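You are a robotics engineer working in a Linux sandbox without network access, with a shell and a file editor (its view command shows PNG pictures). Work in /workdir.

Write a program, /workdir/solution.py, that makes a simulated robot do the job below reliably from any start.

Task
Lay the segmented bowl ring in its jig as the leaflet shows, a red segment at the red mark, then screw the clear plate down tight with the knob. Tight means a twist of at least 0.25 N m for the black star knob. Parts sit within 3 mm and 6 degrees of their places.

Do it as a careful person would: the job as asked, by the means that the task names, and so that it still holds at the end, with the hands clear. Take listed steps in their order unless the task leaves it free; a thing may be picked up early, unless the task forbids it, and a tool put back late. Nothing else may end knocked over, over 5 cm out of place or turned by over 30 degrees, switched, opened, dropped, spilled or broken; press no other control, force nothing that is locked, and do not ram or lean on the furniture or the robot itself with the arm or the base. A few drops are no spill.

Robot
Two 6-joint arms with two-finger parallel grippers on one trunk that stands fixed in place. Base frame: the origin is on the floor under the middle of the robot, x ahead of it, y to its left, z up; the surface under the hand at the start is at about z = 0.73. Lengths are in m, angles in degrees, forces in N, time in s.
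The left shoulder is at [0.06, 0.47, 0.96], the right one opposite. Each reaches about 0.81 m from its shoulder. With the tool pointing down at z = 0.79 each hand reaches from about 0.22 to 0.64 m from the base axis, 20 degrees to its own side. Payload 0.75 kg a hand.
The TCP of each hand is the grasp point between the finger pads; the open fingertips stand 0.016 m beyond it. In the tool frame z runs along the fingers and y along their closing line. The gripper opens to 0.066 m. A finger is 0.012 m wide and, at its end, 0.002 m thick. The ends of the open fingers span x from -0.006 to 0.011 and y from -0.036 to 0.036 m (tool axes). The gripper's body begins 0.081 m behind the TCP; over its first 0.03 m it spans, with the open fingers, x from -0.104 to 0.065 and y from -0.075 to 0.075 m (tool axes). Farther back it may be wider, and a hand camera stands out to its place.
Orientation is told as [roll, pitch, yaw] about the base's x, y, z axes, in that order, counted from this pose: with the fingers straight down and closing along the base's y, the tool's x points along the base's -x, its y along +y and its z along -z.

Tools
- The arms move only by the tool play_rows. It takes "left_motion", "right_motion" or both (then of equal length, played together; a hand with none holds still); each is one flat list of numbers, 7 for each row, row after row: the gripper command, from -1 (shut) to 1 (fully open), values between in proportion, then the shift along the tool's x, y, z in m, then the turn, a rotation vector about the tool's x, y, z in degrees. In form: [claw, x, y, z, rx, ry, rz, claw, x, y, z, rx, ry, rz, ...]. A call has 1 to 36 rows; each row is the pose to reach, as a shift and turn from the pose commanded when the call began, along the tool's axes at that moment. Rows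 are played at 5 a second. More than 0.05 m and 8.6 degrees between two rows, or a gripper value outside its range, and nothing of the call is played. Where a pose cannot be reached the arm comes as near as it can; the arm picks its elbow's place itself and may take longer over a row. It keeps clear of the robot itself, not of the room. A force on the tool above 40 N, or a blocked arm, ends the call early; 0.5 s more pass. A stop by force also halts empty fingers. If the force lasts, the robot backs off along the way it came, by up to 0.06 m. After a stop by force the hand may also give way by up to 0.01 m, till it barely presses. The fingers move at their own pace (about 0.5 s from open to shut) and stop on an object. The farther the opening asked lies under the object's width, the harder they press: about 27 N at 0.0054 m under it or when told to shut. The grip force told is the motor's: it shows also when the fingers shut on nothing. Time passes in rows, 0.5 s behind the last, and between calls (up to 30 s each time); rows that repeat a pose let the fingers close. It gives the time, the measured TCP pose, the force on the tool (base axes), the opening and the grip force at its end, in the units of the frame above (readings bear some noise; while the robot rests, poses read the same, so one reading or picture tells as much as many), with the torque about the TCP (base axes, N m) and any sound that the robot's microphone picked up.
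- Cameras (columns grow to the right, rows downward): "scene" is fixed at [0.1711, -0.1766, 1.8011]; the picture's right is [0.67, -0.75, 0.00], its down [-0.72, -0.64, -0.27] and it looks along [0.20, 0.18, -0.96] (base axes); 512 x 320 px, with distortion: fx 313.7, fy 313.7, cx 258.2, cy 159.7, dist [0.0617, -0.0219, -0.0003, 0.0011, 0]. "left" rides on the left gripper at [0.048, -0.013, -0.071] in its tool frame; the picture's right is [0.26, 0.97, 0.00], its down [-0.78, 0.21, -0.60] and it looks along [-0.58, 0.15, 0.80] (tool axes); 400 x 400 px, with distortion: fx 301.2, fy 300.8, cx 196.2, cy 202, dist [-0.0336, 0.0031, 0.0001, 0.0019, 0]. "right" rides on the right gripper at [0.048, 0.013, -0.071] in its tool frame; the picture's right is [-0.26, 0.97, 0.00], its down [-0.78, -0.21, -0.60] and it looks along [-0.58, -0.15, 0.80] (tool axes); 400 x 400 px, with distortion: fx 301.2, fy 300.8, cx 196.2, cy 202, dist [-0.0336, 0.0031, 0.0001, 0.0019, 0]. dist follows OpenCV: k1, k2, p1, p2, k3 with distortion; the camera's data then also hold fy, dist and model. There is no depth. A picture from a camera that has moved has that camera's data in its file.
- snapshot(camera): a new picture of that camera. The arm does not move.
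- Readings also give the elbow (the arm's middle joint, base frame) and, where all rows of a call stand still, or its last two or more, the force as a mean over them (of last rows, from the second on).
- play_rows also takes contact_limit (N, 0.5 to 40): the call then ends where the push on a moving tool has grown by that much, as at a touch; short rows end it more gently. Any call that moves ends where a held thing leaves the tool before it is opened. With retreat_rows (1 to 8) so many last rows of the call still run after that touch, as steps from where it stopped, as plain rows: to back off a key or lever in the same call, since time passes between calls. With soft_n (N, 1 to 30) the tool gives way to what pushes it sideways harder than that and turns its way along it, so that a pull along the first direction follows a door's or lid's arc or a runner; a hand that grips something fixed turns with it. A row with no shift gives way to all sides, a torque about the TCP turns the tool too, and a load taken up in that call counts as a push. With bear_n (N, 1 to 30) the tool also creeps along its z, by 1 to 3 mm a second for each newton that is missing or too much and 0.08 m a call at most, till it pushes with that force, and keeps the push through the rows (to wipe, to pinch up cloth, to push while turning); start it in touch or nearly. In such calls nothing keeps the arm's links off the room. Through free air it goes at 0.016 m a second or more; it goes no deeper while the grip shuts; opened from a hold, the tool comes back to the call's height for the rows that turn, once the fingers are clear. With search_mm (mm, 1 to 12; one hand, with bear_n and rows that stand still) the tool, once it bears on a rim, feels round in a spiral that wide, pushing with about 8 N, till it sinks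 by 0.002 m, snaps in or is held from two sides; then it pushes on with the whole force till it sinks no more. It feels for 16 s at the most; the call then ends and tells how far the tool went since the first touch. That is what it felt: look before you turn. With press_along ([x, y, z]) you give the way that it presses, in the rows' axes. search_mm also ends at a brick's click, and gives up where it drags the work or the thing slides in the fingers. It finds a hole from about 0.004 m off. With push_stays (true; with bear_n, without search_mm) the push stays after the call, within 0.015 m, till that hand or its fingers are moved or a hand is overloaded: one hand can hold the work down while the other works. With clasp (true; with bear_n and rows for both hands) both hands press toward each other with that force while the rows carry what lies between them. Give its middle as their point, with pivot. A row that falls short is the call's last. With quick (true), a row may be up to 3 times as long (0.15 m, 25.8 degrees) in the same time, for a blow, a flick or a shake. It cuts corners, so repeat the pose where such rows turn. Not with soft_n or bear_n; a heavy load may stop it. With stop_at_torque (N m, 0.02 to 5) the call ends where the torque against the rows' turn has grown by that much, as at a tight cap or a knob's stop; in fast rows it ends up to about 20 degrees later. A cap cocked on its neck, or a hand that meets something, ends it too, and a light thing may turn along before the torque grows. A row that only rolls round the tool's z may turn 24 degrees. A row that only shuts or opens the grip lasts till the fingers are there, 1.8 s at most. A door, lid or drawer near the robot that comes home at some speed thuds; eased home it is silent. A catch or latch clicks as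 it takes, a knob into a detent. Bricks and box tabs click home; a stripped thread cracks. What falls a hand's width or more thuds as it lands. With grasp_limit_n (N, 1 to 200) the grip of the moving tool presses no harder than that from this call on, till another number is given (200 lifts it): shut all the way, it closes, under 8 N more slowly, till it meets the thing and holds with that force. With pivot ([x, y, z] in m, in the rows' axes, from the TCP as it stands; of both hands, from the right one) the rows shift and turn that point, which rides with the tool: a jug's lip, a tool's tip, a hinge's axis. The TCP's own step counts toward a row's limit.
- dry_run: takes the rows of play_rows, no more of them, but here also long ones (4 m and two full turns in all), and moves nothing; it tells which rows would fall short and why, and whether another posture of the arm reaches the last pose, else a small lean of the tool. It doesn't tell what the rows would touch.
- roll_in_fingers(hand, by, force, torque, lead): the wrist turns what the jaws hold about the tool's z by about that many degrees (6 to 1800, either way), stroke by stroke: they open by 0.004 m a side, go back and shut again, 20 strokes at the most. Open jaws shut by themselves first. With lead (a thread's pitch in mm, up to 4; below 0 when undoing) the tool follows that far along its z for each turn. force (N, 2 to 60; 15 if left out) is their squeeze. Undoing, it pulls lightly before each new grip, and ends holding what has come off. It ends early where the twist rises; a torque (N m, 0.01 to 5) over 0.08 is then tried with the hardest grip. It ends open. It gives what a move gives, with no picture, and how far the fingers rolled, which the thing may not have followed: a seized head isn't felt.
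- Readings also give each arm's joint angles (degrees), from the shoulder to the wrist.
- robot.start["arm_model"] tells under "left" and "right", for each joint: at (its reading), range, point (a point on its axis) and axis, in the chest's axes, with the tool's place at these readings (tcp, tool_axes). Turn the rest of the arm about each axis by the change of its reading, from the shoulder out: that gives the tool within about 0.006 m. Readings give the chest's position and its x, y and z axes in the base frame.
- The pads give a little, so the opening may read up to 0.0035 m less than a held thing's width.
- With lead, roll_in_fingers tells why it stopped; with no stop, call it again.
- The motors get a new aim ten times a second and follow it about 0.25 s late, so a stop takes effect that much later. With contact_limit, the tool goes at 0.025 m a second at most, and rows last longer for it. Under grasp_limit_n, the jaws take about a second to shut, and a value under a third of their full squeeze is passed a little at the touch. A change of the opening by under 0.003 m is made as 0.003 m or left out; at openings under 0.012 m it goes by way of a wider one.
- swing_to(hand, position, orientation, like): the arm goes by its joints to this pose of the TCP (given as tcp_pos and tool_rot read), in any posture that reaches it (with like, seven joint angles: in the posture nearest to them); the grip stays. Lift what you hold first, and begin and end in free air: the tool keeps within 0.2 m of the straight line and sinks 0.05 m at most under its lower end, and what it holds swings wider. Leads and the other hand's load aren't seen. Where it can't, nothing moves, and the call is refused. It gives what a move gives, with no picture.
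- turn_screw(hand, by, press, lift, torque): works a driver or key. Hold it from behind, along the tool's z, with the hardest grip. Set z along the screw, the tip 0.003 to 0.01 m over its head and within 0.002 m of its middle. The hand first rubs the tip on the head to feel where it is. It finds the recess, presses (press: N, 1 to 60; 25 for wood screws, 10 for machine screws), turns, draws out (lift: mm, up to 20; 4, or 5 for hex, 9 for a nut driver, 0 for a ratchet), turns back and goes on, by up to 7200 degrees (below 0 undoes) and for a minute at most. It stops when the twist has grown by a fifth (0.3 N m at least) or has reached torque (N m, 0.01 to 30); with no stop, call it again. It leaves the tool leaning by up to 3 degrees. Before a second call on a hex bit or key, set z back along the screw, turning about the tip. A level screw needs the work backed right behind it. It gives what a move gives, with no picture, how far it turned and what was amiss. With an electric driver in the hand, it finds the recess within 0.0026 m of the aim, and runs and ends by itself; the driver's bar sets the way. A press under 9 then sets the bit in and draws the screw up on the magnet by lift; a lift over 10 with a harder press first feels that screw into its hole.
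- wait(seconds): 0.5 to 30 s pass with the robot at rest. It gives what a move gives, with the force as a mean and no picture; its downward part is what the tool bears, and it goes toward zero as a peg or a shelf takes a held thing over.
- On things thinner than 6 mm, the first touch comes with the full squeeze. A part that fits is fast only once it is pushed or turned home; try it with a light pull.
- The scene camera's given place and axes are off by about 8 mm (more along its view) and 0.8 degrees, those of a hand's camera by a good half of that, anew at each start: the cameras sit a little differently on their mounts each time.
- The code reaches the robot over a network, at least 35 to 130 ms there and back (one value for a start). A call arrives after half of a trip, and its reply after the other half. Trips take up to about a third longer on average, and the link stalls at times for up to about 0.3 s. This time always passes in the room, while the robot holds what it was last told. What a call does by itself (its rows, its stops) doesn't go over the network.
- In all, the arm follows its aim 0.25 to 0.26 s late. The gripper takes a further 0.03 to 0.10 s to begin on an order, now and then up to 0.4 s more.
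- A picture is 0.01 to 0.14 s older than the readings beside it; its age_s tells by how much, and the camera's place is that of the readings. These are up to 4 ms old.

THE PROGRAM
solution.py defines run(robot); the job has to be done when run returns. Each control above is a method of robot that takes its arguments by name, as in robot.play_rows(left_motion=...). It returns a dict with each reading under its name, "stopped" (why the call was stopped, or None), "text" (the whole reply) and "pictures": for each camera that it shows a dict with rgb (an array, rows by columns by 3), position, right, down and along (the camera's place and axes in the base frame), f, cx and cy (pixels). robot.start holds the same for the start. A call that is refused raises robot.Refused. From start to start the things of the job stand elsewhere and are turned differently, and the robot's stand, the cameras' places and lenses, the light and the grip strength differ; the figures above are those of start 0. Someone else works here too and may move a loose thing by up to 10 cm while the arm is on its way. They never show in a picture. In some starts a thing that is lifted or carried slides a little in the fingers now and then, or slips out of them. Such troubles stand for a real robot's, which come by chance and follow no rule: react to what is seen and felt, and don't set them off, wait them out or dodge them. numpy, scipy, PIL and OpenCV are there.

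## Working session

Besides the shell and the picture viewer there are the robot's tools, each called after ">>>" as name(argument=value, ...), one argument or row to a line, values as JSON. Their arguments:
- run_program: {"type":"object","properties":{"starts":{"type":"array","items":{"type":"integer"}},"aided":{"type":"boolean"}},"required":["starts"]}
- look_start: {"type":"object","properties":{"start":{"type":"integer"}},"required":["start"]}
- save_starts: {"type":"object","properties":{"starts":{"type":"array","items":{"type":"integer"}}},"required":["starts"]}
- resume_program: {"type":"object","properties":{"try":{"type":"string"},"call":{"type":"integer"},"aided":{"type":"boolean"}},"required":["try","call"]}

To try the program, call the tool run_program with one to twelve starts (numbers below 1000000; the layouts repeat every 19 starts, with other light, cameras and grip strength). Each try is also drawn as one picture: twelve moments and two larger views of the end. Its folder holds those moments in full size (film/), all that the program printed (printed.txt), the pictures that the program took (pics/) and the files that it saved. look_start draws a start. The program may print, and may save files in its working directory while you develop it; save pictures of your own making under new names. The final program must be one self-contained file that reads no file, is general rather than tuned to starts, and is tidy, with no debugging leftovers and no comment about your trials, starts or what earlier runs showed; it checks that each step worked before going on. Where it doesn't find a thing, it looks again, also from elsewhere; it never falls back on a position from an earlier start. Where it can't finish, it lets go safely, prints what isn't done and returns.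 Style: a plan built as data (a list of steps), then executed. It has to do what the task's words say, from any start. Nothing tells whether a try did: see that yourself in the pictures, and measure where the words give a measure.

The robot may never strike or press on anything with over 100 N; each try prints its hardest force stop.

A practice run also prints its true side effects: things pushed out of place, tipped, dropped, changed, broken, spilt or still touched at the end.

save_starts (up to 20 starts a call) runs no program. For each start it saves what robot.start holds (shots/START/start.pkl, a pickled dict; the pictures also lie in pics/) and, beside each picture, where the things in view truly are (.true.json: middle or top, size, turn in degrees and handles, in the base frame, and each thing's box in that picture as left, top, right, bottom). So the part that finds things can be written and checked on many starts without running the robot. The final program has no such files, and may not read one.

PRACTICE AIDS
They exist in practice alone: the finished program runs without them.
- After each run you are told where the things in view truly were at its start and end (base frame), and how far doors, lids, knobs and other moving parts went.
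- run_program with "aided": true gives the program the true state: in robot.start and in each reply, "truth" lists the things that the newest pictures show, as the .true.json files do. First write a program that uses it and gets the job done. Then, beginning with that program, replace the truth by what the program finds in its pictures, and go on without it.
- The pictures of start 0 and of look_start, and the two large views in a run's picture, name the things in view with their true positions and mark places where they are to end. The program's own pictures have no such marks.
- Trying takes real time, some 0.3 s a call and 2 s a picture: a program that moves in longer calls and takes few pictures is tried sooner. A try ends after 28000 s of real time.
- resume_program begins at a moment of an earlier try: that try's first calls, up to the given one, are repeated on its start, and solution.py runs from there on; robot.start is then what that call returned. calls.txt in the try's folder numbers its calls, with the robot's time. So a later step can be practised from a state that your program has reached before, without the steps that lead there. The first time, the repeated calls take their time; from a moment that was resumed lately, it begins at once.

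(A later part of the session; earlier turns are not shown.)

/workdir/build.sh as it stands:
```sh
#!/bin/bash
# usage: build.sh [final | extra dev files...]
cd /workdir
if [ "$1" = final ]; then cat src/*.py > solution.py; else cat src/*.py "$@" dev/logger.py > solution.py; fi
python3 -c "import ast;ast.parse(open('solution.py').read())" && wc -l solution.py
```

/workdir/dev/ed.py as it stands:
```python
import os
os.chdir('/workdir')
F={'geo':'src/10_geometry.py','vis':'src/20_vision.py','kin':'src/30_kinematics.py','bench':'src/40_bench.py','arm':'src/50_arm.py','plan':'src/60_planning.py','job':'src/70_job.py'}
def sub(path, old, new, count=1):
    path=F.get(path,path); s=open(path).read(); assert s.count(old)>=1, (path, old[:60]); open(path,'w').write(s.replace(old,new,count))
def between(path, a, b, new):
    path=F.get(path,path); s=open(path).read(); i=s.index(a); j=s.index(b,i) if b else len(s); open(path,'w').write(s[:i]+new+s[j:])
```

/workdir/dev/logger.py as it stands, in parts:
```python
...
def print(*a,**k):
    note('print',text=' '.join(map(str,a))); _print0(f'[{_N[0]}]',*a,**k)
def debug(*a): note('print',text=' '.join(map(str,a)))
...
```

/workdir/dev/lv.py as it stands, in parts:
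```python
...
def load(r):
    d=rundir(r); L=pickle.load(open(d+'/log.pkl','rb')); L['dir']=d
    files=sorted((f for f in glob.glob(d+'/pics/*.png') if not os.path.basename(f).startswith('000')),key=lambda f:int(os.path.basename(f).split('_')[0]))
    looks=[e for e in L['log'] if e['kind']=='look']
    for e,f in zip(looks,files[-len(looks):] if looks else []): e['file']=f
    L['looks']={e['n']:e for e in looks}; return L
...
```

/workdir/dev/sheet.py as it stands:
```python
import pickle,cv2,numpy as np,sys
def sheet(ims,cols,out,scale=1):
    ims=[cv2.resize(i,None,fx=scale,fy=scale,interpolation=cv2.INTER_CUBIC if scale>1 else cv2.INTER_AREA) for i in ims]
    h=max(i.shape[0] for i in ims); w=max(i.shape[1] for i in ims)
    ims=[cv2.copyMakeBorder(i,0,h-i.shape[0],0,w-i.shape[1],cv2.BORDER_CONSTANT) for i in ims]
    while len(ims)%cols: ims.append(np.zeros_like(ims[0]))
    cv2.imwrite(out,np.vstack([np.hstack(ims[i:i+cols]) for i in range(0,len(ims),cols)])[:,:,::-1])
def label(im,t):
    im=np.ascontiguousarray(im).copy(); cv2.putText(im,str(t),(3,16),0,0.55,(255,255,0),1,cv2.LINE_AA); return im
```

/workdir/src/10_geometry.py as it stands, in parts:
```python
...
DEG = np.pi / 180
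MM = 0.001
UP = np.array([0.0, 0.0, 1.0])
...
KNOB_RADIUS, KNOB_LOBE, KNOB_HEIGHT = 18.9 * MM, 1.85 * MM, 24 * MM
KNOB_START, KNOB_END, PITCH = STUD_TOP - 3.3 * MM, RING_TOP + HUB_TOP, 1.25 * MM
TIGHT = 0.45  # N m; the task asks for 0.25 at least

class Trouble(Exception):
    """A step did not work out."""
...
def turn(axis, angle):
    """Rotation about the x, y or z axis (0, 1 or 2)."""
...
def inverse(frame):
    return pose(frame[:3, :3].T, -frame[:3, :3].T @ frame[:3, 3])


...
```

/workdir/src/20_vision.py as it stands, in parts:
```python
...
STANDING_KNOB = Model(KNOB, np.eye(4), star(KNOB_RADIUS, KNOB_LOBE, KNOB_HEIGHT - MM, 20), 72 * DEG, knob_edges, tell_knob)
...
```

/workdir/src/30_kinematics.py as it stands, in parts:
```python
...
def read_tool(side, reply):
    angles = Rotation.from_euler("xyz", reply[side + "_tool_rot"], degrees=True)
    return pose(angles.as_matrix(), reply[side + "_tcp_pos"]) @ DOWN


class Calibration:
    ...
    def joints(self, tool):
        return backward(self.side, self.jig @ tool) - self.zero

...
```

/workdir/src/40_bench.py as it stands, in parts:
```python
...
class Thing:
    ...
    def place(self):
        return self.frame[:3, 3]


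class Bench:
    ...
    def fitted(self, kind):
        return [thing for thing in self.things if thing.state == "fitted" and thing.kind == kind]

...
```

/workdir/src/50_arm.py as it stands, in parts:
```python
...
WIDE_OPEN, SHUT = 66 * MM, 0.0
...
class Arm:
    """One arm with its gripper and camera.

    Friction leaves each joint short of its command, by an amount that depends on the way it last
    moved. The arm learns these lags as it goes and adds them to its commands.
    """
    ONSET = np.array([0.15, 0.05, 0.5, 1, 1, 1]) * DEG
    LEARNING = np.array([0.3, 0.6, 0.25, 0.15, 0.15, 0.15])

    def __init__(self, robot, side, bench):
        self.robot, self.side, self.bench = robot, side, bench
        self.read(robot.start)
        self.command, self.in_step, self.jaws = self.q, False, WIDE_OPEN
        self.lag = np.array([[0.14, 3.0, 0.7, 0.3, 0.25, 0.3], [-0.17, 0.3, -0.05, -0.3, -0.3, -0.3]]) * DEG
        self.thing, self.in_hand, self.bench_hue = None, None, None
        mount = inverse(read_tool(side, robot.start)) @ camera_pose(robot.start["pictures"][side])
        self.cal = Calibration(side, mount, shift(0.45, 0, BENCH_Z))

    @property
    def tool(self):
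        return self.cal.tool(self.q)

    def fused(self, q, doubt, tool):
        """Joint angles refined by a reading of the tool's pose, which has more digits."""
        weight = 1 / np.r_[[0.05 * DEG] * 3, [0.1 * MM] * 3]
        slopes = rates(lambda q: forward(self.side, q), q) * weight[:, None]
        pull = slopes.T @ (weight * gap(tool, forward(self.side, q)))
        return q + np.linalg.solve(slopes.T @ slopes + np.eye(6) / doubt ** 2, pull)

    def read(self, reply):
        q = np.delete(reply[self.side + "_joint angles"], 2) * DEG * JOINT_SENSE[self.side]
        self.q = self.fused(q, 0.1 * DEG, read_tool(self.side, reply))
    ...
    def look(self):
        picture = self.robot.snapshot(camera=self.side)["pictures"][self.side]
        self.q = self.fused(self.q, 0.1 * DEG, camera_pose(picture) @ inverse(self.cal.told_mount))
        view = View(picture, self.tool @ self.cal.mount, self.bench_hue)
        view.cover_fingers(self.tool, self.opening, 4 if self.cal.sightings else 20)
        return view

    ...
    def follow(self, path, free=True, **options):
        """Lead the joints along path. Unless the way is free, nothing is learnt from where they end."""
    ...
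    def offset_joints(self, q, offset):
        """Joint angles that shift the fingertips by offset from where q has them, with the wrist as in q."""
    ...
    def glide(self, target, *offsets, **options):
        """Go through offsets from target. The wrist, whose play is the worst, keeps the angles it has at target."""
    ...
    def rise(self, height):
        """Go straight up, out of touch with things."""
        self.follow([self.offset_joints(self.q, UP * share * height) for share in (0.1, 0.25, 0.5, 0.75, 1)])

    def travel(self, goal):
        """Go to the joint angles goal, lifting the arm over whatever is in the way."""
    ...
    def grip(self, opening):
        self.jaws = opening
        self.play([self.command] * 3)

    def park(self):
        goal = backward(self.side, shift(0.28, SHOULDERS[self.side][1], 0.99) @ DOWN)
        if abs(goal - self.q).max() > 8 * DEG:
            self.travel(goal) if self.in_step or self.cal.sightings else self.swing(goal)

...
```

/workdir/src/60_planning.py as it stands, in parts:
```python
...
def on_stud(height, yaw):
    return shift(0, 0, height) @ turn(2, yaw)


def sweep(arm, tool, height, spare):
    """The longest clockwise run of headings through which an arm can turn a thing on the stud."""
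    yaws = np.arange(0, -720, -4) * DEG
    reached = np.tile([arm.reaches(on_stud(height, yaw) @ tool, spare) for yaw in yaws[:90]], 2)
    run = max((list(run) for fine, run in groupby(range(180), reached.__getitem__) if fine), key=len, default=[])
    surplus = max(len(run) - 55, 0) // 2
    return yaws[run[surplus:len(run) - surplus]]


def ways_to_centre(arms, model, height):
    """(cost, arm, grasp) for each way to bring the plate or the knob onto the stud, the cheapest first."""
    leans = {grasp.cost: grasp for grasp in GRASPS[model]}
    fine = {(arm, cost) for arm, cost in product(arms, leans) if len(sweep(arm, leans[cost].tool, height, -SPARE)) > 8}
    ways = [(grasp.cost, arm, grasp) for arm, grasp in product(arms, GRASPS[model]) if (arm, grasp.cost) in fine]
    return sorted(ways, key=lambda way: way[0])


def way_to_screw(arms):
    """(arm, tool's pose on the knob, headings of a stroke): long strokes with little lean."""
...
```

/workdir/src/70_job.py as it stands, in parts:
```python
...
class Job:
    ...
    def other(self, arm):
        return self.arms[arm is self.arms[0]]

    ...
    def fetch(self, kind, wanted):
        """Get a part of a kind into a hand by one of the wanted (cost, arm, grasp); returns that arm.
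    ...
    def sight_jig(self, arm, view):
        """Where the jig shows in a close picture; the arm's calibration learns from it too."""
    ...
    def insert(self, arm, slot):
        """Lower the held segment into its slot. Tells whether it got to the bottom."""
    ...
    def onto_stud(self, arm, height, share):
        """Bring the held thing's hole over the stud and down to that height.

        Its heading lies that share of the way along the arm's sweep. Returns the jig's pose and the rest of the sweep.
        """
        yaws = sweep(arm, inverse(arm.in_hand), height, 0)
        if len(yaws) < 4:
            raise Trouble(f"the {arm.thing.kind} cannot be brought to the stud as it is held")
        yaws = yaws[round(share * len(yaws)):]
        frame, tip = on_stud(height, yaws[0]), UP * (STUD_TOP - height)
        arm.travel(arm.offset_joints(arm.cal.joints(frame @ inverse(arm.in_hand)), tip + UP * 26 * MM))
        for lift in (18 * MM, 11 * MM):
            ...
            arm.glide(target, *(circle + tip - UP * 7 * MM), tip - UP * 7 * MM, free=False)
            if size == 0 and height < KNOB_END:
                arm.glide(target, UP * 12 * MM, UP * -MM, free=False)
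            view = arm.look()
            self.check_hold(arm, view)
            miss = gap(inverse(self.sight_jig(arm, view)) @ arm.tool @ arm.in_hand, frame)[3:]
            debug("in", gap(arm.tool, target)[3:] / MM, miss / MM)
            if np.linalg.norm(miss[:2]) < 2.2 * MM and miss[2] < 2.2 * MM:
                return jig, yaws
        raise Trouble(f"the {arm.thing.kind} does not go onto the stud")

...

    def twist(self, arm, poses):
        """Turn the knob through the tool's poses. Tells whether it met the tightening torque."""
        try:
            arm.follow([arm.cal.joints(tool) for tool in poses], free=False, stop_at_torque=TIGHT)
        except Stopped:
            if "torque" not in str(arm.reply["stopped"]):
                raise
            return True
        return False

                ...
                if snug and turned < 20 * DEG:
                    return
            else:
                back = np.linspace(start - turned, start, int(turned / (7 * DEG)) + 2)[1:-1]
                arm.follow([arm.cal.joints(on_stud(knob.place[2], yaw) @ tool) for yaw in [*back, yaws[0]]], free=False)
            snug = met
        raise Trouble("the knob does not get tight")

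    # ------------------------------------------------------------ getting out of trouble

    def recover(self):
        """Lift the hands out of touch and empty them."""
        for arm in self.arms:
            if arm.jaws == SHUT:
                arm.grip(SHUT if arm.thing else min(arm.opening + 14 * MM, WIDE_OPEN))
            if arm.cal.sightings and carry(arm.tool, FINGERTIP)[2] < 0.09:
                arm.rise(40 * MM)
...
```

>>> resume_program(
  try="020_start7",
  call=411,
  aided=true,
)

```text
start 7: the program ran to its end; ended at 1541 s after 246 calls; force stops 6, the hardest at 56 N; side effects: none; picture: runs/022_start7/film.png
truly, at the start (base frame, m): red segment middle [0.456, 0.231, 0.741], turned -114.0 degrees; pale segment middle [0.494, -0.175, 0.741], turned -144.0 degrees; dark segment middle [0.35, 0.041, 0.741], turned -53.0 degrees; pale segment middle [0.347, -0.246, 0.741], turned 65.0 degrees; red segment middle [0.425, -0.381, 0.741], turned -27.0 degrees; pale segment middle [0.339, 0.284, 0.741], turned -57.0 degrees; dark segment middle [0.347, -0.049, 0.741], turned -142.0 degrees; pale segment middle [0.514, 0.129, 0.741], turned 21.0 degrees; red segment middle [0.358, -0.357, 0.741], turned 105.0 degrees; pale segment middle [0.454, 0.368, 0.741], turned -104.0 degrees; dark segment middle [0.604, -0.224, 0.741], turned 120.0 degrees; pale segment middle [0.405, 0.159, 0.741], turned -140.0 degrees; clear press plate middle [0.601, 0.293, 0.742], turned -93.0 degrees; black star knob middle [0.584, -0.126, 0.742], turned -95.0 degrees; dark wooden button middle [0.415, 0.58, 0.749], turned -90.0 degrees; brass cap nut middle [0.415, 0.625, 0.758], turned -90.0 degrees
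truly, at the end (base frame, m): red segment middle [0.453, 0.001, 0.756], turned -90.0 degrees; pale segment middle [0.461, -0.031, 0.756], turned -61.0 degrees; dark segment middle [0.577, 0.001, 0.756], turned 90.0 degrees; pale segment middle [0.568, -0.031, 0.756], turned 60.0 degrees; red segment middle [0.546, 0.053, 0.756], turned 150.0 degrees; pale segment middle [0.515, -0.062, 0.756], turned 0.0 degrees; dark segment middle [0.484, -0.054, 0.756], turned -30.0 degrees; pale segment middle [0.462, 0.032, 0.756], turned -120.0 degrees; red segment middle [0.546, -0.054, 0.756], turned 30.0 degrees; pale segment middle [0.515, 0.062, 0.756], turned 180.0 degrees; dark segment middle [0.484, 0.054, 0.756], turned -150.0 degrees; pale segment middle [0.569, 0.031, 0.756], turned 120.0 degrees; clear press plate middle [0.515, 0.001, 0.779], turned -25.0 degrees; black star knob middle [0.515, 0.001, 0.803], turned 153.0 degrees; dark wooden button middle [0.415, 0.58, 0.749], turned -90.0 degrees; brass cap nut middle [0.415, 0.625, 0.758], turned -90.0 degrees
[535] Trying again: the left arm stopped: stopped in row 10 (left hand): the force on the tool passed its limit at 42 N (the readings are from after the stop); the commanded pose is now the measured one
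[576] stroke 8 True 56.4 [-0.85 -2.07 64.81] 61.0 [-0.18, -0.08, -0.17] 0.0373
[585] Trying again: the left arm stopped: stopped in row 25 (left hand): the force on the tool passed its limit at 42 N (the readings are from after the stop); the commanded pose is now the measured one
[606] stroke 3 True 21.3 [-9.72  2.74 60.07] 61.0 [0.03, 0.03, 0.11] 0.0333
[615] Trying again: the left arm stopped: stopped in row 22 (left hand): the force on the tool passed its limit at 51 N (the readings are from after the stop); the commanded pose is now the measured one
[628] Trying again: the left arm stopped: stopped in row 9 (left hand): the force on the tool passed its limit at 51 N (the readings are from after the stop); the commanded pose is now the measured one
[637] stroke 0 True 25.7 [-10.56   4.14  61.09] 61.0 [-0.12, 0.03, 0.1] 0.0322
[646] Trying again: the left arm stopped: stopped in row 24 (left hand): the force on the tool passed its limit at 48 N (the readings are from after the stop); the commanded pose is now the measured one
[655] Trying again: the left arm stopped: stopped in row 10 (left hand): the force on the tool passed its limit at 56 N (the readings are from after the stop); the commanded pose is now the measured one
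[655] Gave up (too many tries failed). Not done: screw the knob down tight
calls 657 t 1540.5 cpu 4
```

```bash
cd /workdir && python3 dev/lv.py 022 480 590 | grep -v "screw_down<attempt<run<run" | cut -c1-170 | sed 's/<attempt<run *//'
```

```text
483 l twist<screw_downat [-0.1  2.3 74.8] miss [-0.5 -0.2  0.2  0.2 -1.   2.5] 
483 PRINT stroke 16 False 77.8 [ 0.22 -1.14 62.12] 61.4 [0.05, 0.09, 0.07] 0.0384
487 l twist<screw_downat [ 0.4  3.  73.6] miss [-0.1 -0.   0.1  0.6 -0.3  1.5] 
487 PRINT stroke 17 False 78.0 [ 0.63 -0.32 60.89] 61.1 [0.05, 0.06, 0.08] 0.0384
491 l twist<screw_downat [ 0.8  3.  74.1] miss [-0.5 -0.1  0.5  1.  -0.3  2.3] 
491 PRINT stroke 18 False 77.9 [ 1.07 -0.43 61.43] 61.0 [0.0, 0.18, 0.11] 0.0373
495 l twist<screw_downat [ 0.9  1.8 74.1] miss [-0.5 -0.1  0.3  1.1 -1.5  2.4] 
495 PRINT stroke 19 False 78.2 [ 1.17 -1.63 61.42] 61.0 [-0.11, 0.01, 0.1] 0.0374
499 l twist<screw_downat [ 0.5  2.8 73.2] miss [-0.4 -0.1  0.7  0.8 -0.5  1.5] 
499 PRINT stroke 20 False 77.7 [ 0.81 -0.58 60.49] 61.0 [-0.06, 0.25, 0.05] 0.0367
503 l twist<screw_downat [ 0.2  2.8 73.6] miss [-0.3 -0.1  0.2  0.4 -0.5  1.9] 
503 PRINT stroke 21 False 78.1 [ 0.44 -0.52 60.91] 61.0 [-0.14, -0.1, 0.08] 0.0357
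507 l twist<screw_downat [-0.9  2.4 74.1] miss [-0.3 -0.1  0.1 -0.6 -0.9  2.4] 
507 PRINT stroke 22 False 77.9 [-0.6  -0.94 61.4 ] 61.0 [-0.05, -0.06, 0.1] 0.0372
511 l twist<screw_downat [-0.8  2.7 74.3] miss [-0.2  0.   0.1 -0.5 -0.6  2.6] 
511 PRINT stroke 23 False 77.9 [-0.53 -0.67 61.61] 61.0 [-0.12, -0.05, 0.07] 0.0372
515 l twist<screw_downat [-0.3  2.  73.9] miss [-0.7 -0.2  0.3 -0.1 -1.3  2.2] 
515 PRINT stroke 24 False 77.9 [ 0.01 -1.45 61.22] 61.0 [-0.02, 0.0, 0.07] 0.0384
519 l twist<screw_downat [ 0.3  1.6 74.5] miss [-0.4 -0.   0.4  0.6 -1.7  2.8] 
519 PRINT stroke 25 False 78.3 [ 0.59 -1.77 61.8 ] 61.0 [0.18, 0.3, 0.06] 0.0385
523 l twist<screw_downat [ 0.1  2.6 74.3] miss [-0.3  1.   2.8  0.3 -0.7  2.6] 
523 PRINT stroke 26 False 75.5 [ 0.29 -0.71 61.62] 61.0 [-0.01, -0.41, 1.01] 0.0384
527 l twist<screw_downat [-1.7  8.6 72.3] miss [ 0.8  2.   3.6 -1.4  5.3  0.6] 
527 PRINT stroke 27 False 74.6 [-1.69  5.49 59.57] 61.0 [0.22, 0.1, 1.08] 0.0343
531 l twist<screw_downat [-1.4  8.5 72.2] miss [ 0.9  2.1  3.4 -1.2  5.2  0.5] 
531 PRINT stroke 28 False 74.5 [-1.48  5.42 59.48] 61.0 [0.24, -0.19, 1.1] 0.0343
535 l twist<screw_downat [-9.4 13.1 72.2] miss [ 2.5  1.5 32.7 -9.2  9.8  0.5] exc
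535 PRINT Trying again: the left arm stopped: stopped in row 10 (left hand): the force on the tool passed its limit at 42 N (the readings are from after the stop); the co
537 l rise<recoverat [-10.5  14.5 105.5] miss [ 0.4  0.3  0.  -1.4  1.5 -7.5] 
537 PRINT screw left 19.999999999999993 80.0
538 CALL swing_to None
539 l travel<screw_downat [ -2.8   0.6 106.2] miss [-0.1  0.   0.2  0.4  0.2  0.5] 
540   fit jig_edges sight_jig<screw_down<atte 82 0.88 d [ 0.1 -0.2  0.   0.  -1.4  0.3]
540   fit jig_edges sight_jig<screw_down<atte 84 0.89 d [-0.  -0.  -0.   0.2 -1.   0.3]
541 l glide<screw_downat [-1.8 -0.1 91.8] miss [ 0.2  0.1  0.1  1.5 -0.6  0.1] 
542 l glide<screw_downat [-2.2 -0.4 79.3] miss [-0.4 -0.2  0.1  1.  -0.8  5.6] 
544 l twist<screw_downat [-1.3  9.2 76.6] miss [ 0.8  1.7  3.1 -1.   5.9  4.9] 
544 PRINT stroke 0 False 75.0 [-1.22  6.07 63.83] 61.0 [0.2, -0.19, 0.9] 0.0337
548 l twist<screw_downat [-0.2  7.8 77.7] miss [0.5 1.5 2.6 0.1 4.5 6. ] 
548 PRINT stroke 1 False 75.4 [-0.13  4.63 64.97] 61.0 [0.14, -0.28, 0.88] 0.0348
552 l twist<screw_downat [-0.3  7.5 77.6] miss [ 0.6  1.3  2.5 -0.   4.2  5.9] 
552 PRINT stroke 2 False 75.7 [-0.18  4.3  64.9 ] 61.0 [0.15, -0.3, 0.93] 0.0348
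556 l twist<screw_downat [ 0.1  7.2 77.3] miss [0.4 1.3 2.3 0.4 3.9 5.6] 
556 PRINT stroke 3 False 75.7 [ 0.22  3.97 64.55] 61.0 [0.37, -0.08, 0.78] 0.035
560 l twist<screw_downat [-0.1  7.6 77.3] miss [0.5 1.1 2.1 0.1 4.3 5.6] 
560 PRINT stroke 4 False 75.9 [ 0.01  4.41 64.52] 61.0 [0.09, 0.05, 0.61] 0.0347
564 l twist<screw_downat [ 0.2  6.8 76.9] miss [0.1 1.3 2.1 0.4 3.5 5.2] 
564 PRINT stroke 5 False 76.2 [ 0.26  3.55 64.2 ] 61.0 [0.36, 0.09, 0.59] 0.0347
568 l twist<screw_downat [-0.3  7.1 77.4] miss [ 0.5  1.1  2.2 -0.1  3.8  5.6] 
568 PRINT stroke 6 False 75.9 [-0.18  3.92 64.61] 61.0 [0.15, -0.21, 0.73] 0.0345
572 l twist<screw_downat [ 0.3  6.7 77.3] miss [0.6 1.1 2.1 0.5 3.4 5.6] 
572 PRINT stroke 7 False 76.1 [ 0.38  3.51 64.6 ] 61.0 [0.18, -0.3, 0.75] 0.0346
576 l twist<screw_downat [-2.1  1.  77.5] miss [-0.4  0.9 21.7 -1.9 -2.3  5.8] exc
576 PRINT stroke 8 True 56.4 [-0.85 -2.07 64.81] 61.0 [-0.18, -0.08, -0.17] 0.0373
578 l rise<screw_downat [-2.9  3.1 98.6] miss [  0.8   0.8   0.8  -0.9   1.7 -11.5] 
579 CALL swing_to None
580 l travel<screw_downat [ -3.2   0.2 110.6] miss [-0.2 -0.2 -0.   0.1 -0.3  4.9] 
581   fit jig_edges sight_jig<screw_down<atte 85 0.89 d [ 0.1 -0.1  0.   0.2 -1.5  0.1]
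581   fit jig_edges sight_jig<screw_down<atte 86 0.91 d [-0.  -0.  -0.   0.2 -1.1  0.2]
582 l glide<screw_downat [-2.  -1.5 97.4] miss [-0.6 -0.5 -0.2  1.3 -1.9  5.7] 
583 l glide<screw_downat [-2.6 -0.2 74.8] miss [-0.3 -0.3 -0.1  0.7 -0.7  1. ] 
585 l twist<screw_downat [-7.6 10.5 72.4] miss [ 2.1  1.3 34.6 -7.4  7.2  0.7] exc
585 PRINT Trying again: the left arm stopped: stopped in row 25 (left hand): the force on the tool passed its limit at 42 N (the readings are from after the stop); the co
587 l rise<recoverat [ -8.7  12.4 105.3] miss [ 0.4  0.3  0.4 -1.7  1.5 -7.3] 
587 PRINT screw left 19.999999999999993 80.0
588 CALL swing_to None
589 l travel<screw_downat [ -3.    0.7 104.4] miss [ 0.  -0.   0.2  0.3  0.2 -1.3] 
590   fit jig_edges sight_jig<screw_down<atte 82 0.88 d [ 0.1 -0.2  0.1  0.4 -1.5  0. ]
590   fit jig_edges sight_jig<screw_down<atte 83 0.89 d [-0.  -0.  -0.   0.4 -1.1  0.1]
```

```bash
cd /workdir
cd dev && python3 - <<'E'
from lv import *
for r in ('018','020','022'):
    L=load(r); o=[]
    for e in L['log']:
        if e['kind']=='call' and e['name']=='play_rows' and 'stop_at_torque' in e['args']:
            s='left' if 'left_motion' in e['args'] else 'right'
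            o.append(-float(read_tool(s,e['r'])[:3,2]@e['r'][s+'_wrist_torque']))
    print(r,' '.join('%.2f'%x for x in o[:32]))
E
cd .. && python3 - <<'E'
import sys; sys.path.insert(0,'dev')
from ed import *
sub('arm','''    def fused(self''','''    @property
    def twist(self):
        """The torque with which the last joint turns the hand clockwise."""
        return -read_tool(self.side, self.reply)[:3, 2] @ self.reply[self.side + "_wrist_torque"] - self.ROLL_FRICTION

    def fused(self''')
sub('arm','''    LEARNING = np.array([0.3, 0.6, 0.25, 0.15, 0.15, 0.15])
''','''    LEARNING = np.array([0.3, 0.6, 0.25, 0.15, 0.15, 0.15])
    ROLL_FRICTION = 0.08
''')
between('job',"    def twist(self, arm, poses):","    # ------------------------------------------------------------ getting out",'''    def stroke(self, arm, knob, tool, yaws):
        """Turn the gripped knob through the headings, feeling the twist after each step. Tells whether it is tight."""
        yaw, twist = yaws[0], 0.0
        while yaw > yaws[-1] + DEG and twist < TIGHT:
            far_up = knob.place[2] > KNOB_END + 2.5 * MM
            step = min((3 if twist > 0.12 else 30 if far_up else 10) * DEG, yaw - yaws[-1])
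            between = np.linspace(yaw, yaw - step, int(step / (6 * DEG)) + 2)[1:]
            arm.follow([arm.cal.joints(on_stud(knob.place[2] - 2 * MM, angle) @ tool) for angle in between], free=False)
            yaw, twist = yaw - step, arm.twist
            knob.frame = on_stud(max(knob.place[2] - PITCH * step / (2 * np.pi), KNOB_END), 0)
            (print if twist > 0.12 else debug)("twist %.2f at %.0f" % (twist, (yaws[0] - yaw) / DEG), (arm.tool @ inverse(tool))[:3, 3] / MM, round(knob.place[2] / MM, 1), arm.opening)
            if twist >= TIGHT and far_up:
                raise Trouble("the knob jams before it is down")
        return twist >= TIGHT

    def start_knob(self):
        """Set the knob on the stud and give it its first turn."""
        arm = self.fetch("knob", ways_to_centre(self.arms, STANDING_KNOB, KNOB_START))
        yaws = self.onto_stud(arm, KNOB_START, 0.1)
        knob, arm.thing = arm.thing, None
        knob.frame, knob.state = on_stud(KNOB_START, 0), "fitted"
        self.stroke(arm, knob, inverse(arm.in_hand), yaws[:-1])
        arm.grip(56 * MM)
        arm.rise(38 * MM)

    def screw_down(self):
        """Turn the knob stroke by stroke till it is tight."""
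        arm, tool, yaws = way_to_screw(self.arms)
        debug("screw", arm.side, np.arccos(-tool[2, 2]) / DEG, np.ptp(yaws) / DEG)
        knob = self.bench.fitted("knob")[0]
        self.other(arm).park()
        arm.jaws = 56 * MM
        target = knob.frame @ turn(2, yaws[0]) @ tool
        arm.travel(arm.offset_joints(arm.cal.joints(target), UP * 32 * MM))
        self.sight_jig(arm, arm.look())
        for lift in (18 * MM, 4 * MM, 0):
            arm.glide(target, UP * lift)
        for _ in range(int(10 * 2 * np.pi / np.ptp(yaws))):
            arm.grip(SHUT)
            if abs(arm.opening - 2 * KNOB_RADIUS) > 4 * MM:
                raise Trouble("the knob is not between the fingers")
            tight = self.stroke(arm, knob, tool, yaws)
            arm.grip(52 * MM)
            if tight:
                return arm.rise(35 * MM)
            arm.follow([arm.cal.joints(knob.frame @ turn(2, yaw) @ tool) for yaw in yaws[::2][::-1]], free=False)
        raise Trouble("the knob does not get tight")

''')
sub('job',"return jig, yaws","return yaws")
sub('job',"Returns the jig's pose and the rest of the sweep.","Returns the rest of the sweep.")
sub('geo',"TIGHT = 0.45","TIGHT = 0.42")
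E
python3 dev/resume.py 020 screw_down
```

```text
018 0.03 0.07 0.07 0.01 0.00 0.02 0.04 0.04 0.05 0.09 0.05 0.07 0.06 0.09 -0.39
020 -0.06 0.16 0.05 0.18 0.06 -0.01 0.07 0.11 0.12 0.14 0.03 0.20 0.12 -0.11 0.00 0.00 0.04 0.05 0.08 0.13 0.07 0.01 -0.15 0.02 0.11 0.11 0.07 0.01 0.10 -0.03 0.10 0.07
022 0.07 0.25 0.13 0.11 0.01 0.06 -0.02 0.12 0.12 0.03 0.19 0.13 0.01 0.05 0.01 -0.08 0.09 0.09 0.17 0.11 0.14 0.05 0.08 0.06 0.07 0.15 0.80 1.04 0.96 -0.01 0.77 0.73
1619 solution.py
020_start7 call 411
```

>>> resume_program(
  try="020_start7",
  call=411,
  aided=true,
)

```text
start 7: the program ran to its end; ended at 1422 s after 263 calls; force stops 0; side effects: none; picture: runs/023_start7/film.png
truly, at the start (base frame, m): red segment middle [0.456, 0.231, 0.741], turned -114.0 degrees; pale segment middle [0.494, -0.175, 0.741], turned -144.0 degrees; dark segment middle [0.35, 0.041, 0.741], turned -53.0 degrees; pale segment middle [0.347, -0.246, 0.741], turned 65.0 degrees; red segment middle [0.425, -0.381, 0.741], turned -27.0 degrees; pale segment middle [0.339, 0.284, 0.741], turned -57.0 degrees; dark segment middle [0.347, -0.049, 0.741], turned -142.0 degrees; pale segment middle [0.514, 0.129, 0.741], turned 21.0 degrees; red segment middle [0.358, -0.357, 0.741], turned 105.0 degrees; pale segment middle [0.454, 0.368, 0.741], turned -104.0 degrees; dark segment middle [0.604, -0.224, 0.741], turned 120.0 degrees; pale segment middle [0.405, 0.159, 0.741], turned -140.0 degrees; clear press plate middle [0.601, 0.293, 0.742], turned -93.0 degrees; black star knob middle [0.584, -0.126, 0.742], turned -95.0 degrees; dark wooden button middle [0.415, 0.58, 0.749], turned -90.0 degrees; brass cap nut middle [0.415, 0.625, 0.758],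 turned -90.0 degrees
truly, at the end (base frame, m): red segment middle [0.453, 0.001, 0.756], turned -90.0 degrees; pale segment middle [0.461, -0.031, 0.756], turned -61.0 degrees; dark segment middle [0.577, 0.001, 0.756], turned 90.0 degrees; pale segment middle [0.568, -0.031, 0.756], turned 60.0 degrees; red segment middle [0.546, 0.053, 0.756], turned 150.0 degrees; pale segment middle [0.515, -0.062, 0.756], turned 0.0 degrees; dark segment middle [0.484, -0.054, 0.756], turned -30.0 degrees; pale segment middle [0.462, 0.032, 0.756], turned -120.0 degrees; red segment middle [0.546, -0.054, 0.756], turned 30.0 degrees; pale segment middle [0.515, 0.062, 0.756], turned 180.0 degrees; dark segment middle [0.484, 0.054, 0.756], turned -150.0 degrees; pale segment middle [0.569, 0.032, 0.756], turned 120.0 degrees; clear press plate middle [0.514, 0.001, 0.779], turned -25.0 degrees; black star knob middle [0.515, 0.001, 0.803], turned -167.0 degrees; dark wooden button middle [0.415, 0.58, 0.749], turned -90.0 degrees; brass cap nut middle [0.415, 0.625, 0.758], turned -90.0 degrees
[663] twist 0.12 at 30 [-1.85  0.5  55.83] 61.0 0.0367
[664] twist 0.14 at 33 [-2.42  1.34 55.93] 61.0 0.036
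[665] twist 0.24 at 36 [-3.03  1.88 56.15] 61.0 0.0359
[666] twist 0.30 at 39 [-2.56  1.97 55.66] 61.0 0.0359
[667] twist 0.31 at 42 [-2.54  2.29 55.94] 61.0 0.0359
[668] twist 0.36 at 45 [-2.4   2.42 55.96] 61.0 0.0359
[669] twist 0.41 at 48 [-2.38  2.47 55.99] 61.0 0.0359
[670] twist 0.41 at 51 [-2.35  2.62 55.82] 61.0 0.0359
[671] twist 0.49 at 54 [-2.2   2.87 55.84] 61.0 0.036
calls 674 t 1422.2 cpu 2
```

```bash
cd /workdir/dev && python3 - <<'E'
from lv import *
L=load('023'); a=[];b=[];z=[]
for e in L['log']:
    if e['kind']=='call' and e['name']=='play_rows' and e['who'].startswith('play<follow<stroke'):
        s='left'; R=read_tool(s,e['r']); t=np.array(e['r'][s+'_wrist_torque'])
        a.append(-R[:3,2]@t); b.append(t[2])
    if e['kind']=='follow' and e['who'].startswith(('screw','glide')): z.append(e['miss'][5]/MM)
a,b=np.array(a),np.array(b)
print(len(a),'tool z',a[:-12].mean().round(3),a[:-12].std().round(3),a[:-12].min().round(2),a[:-12].max().round(2),'world z',b[:-12].mean().round(3),b[:-12].std().round(3),b[:-12].min(),b[:-12].max())
np.set_printoptions(precision=2); print(a[-12:]); print(b[-12:]); np.set_printoptions(precision=1); print(np.array(z))
print([ (e['n'],round(e['miss'][5]/MM,1)) for e in L['log'] if e['kind']=='follow' and e['n']>640])
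E
```

```text
174 tool z -0.013 0.061 -0.14 0.15 world z 0.059 0.028 -0.03 0.13
[0.04 0.09 0.11 0.2  0.22 0.32 0.38 0.39 0.44 0.49 0.49 0.57]
[0.13 0.13 0.24 0.36 0.26 0.41 0.44 0.51 0.56 0.57 0.65 0.63]
[ 4.7 -1.6  2.  -1.5 -1.7 -2.  -1.6 -2.1 -1.7 -1.9 -1.8 -1.6 -1.7 -1.5 -1.5 -1.9 -1.6 -2.1 -2.8 -2.1 -2.9 -1.7 -1.7 -2.2 -2.  -1.7 -2.2 -1.9 -2.9]
[(641, np.float64(-0.4)), (642, np.float64(-0.3)), (643, np.float64(-0.9)), (644, np.float64(-0.9)), (645, np.float64(-1.0)), (646, np.float64(-0.7)), (648, np.float64(-1.9)), (650, np.float64(0.4)), (651, np.float64(0.4)), (652, np.float64(0.3)), (653, np.float64(0.3)), (654, np.float64(-0.2)), (655, np.float64(-0.0)), (656, np.float64(-0.3)), (657, np.float64(-0.3)), (659, np.float64(-2.9)), (661, np.float64(-3.2)), (662, np.float64(-3.1)), (663, np.float64(-3.1)), (664, np.float64(-3.0)), (665, np.float64(-2.8)), (666, np.float64(-3.3)), (667, np.float64(-3.0)), (668, np.float64(-3.0)), (669, np.float64(-3.0)), (670, np.float64(-3.1)), (671, np.float64(-3.1)), (673, np.float64(-5.8)), (674, np.float64(2.8))]
```

```bash
cd /workdir && python3 - <<'E'
import sys; sys.path.insert(0,'dev')
from ed import *
between('arm','''    @property
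    def twist(self):''','''    def fused(self''','''    @property
    def twist(self):
        """The torque about the vertical that resists a clockwise turn of the hand."""
        return self.reply[self.side + "_wrist_torque"][2] - self.ROLL_FRICTION

''')
sub('arm',"ROLL_FRICTION = 0.08","ROLL_FRICTION = 0.07")
sub('geo',"TIGHT = 0.42","TIGHT = 0.45")
sub('job','(print if twist > 0.12 else debug)("twist','(print if twist >= TIGHT else debug)("twist')
sub('job',"on_stud(knob.place[2] - 2 * MM, angle)","on_stud(knob.place[2] - 2 * MM * far_up, angle)")
E
./build.sh
```

```text
1617 solution.py
```

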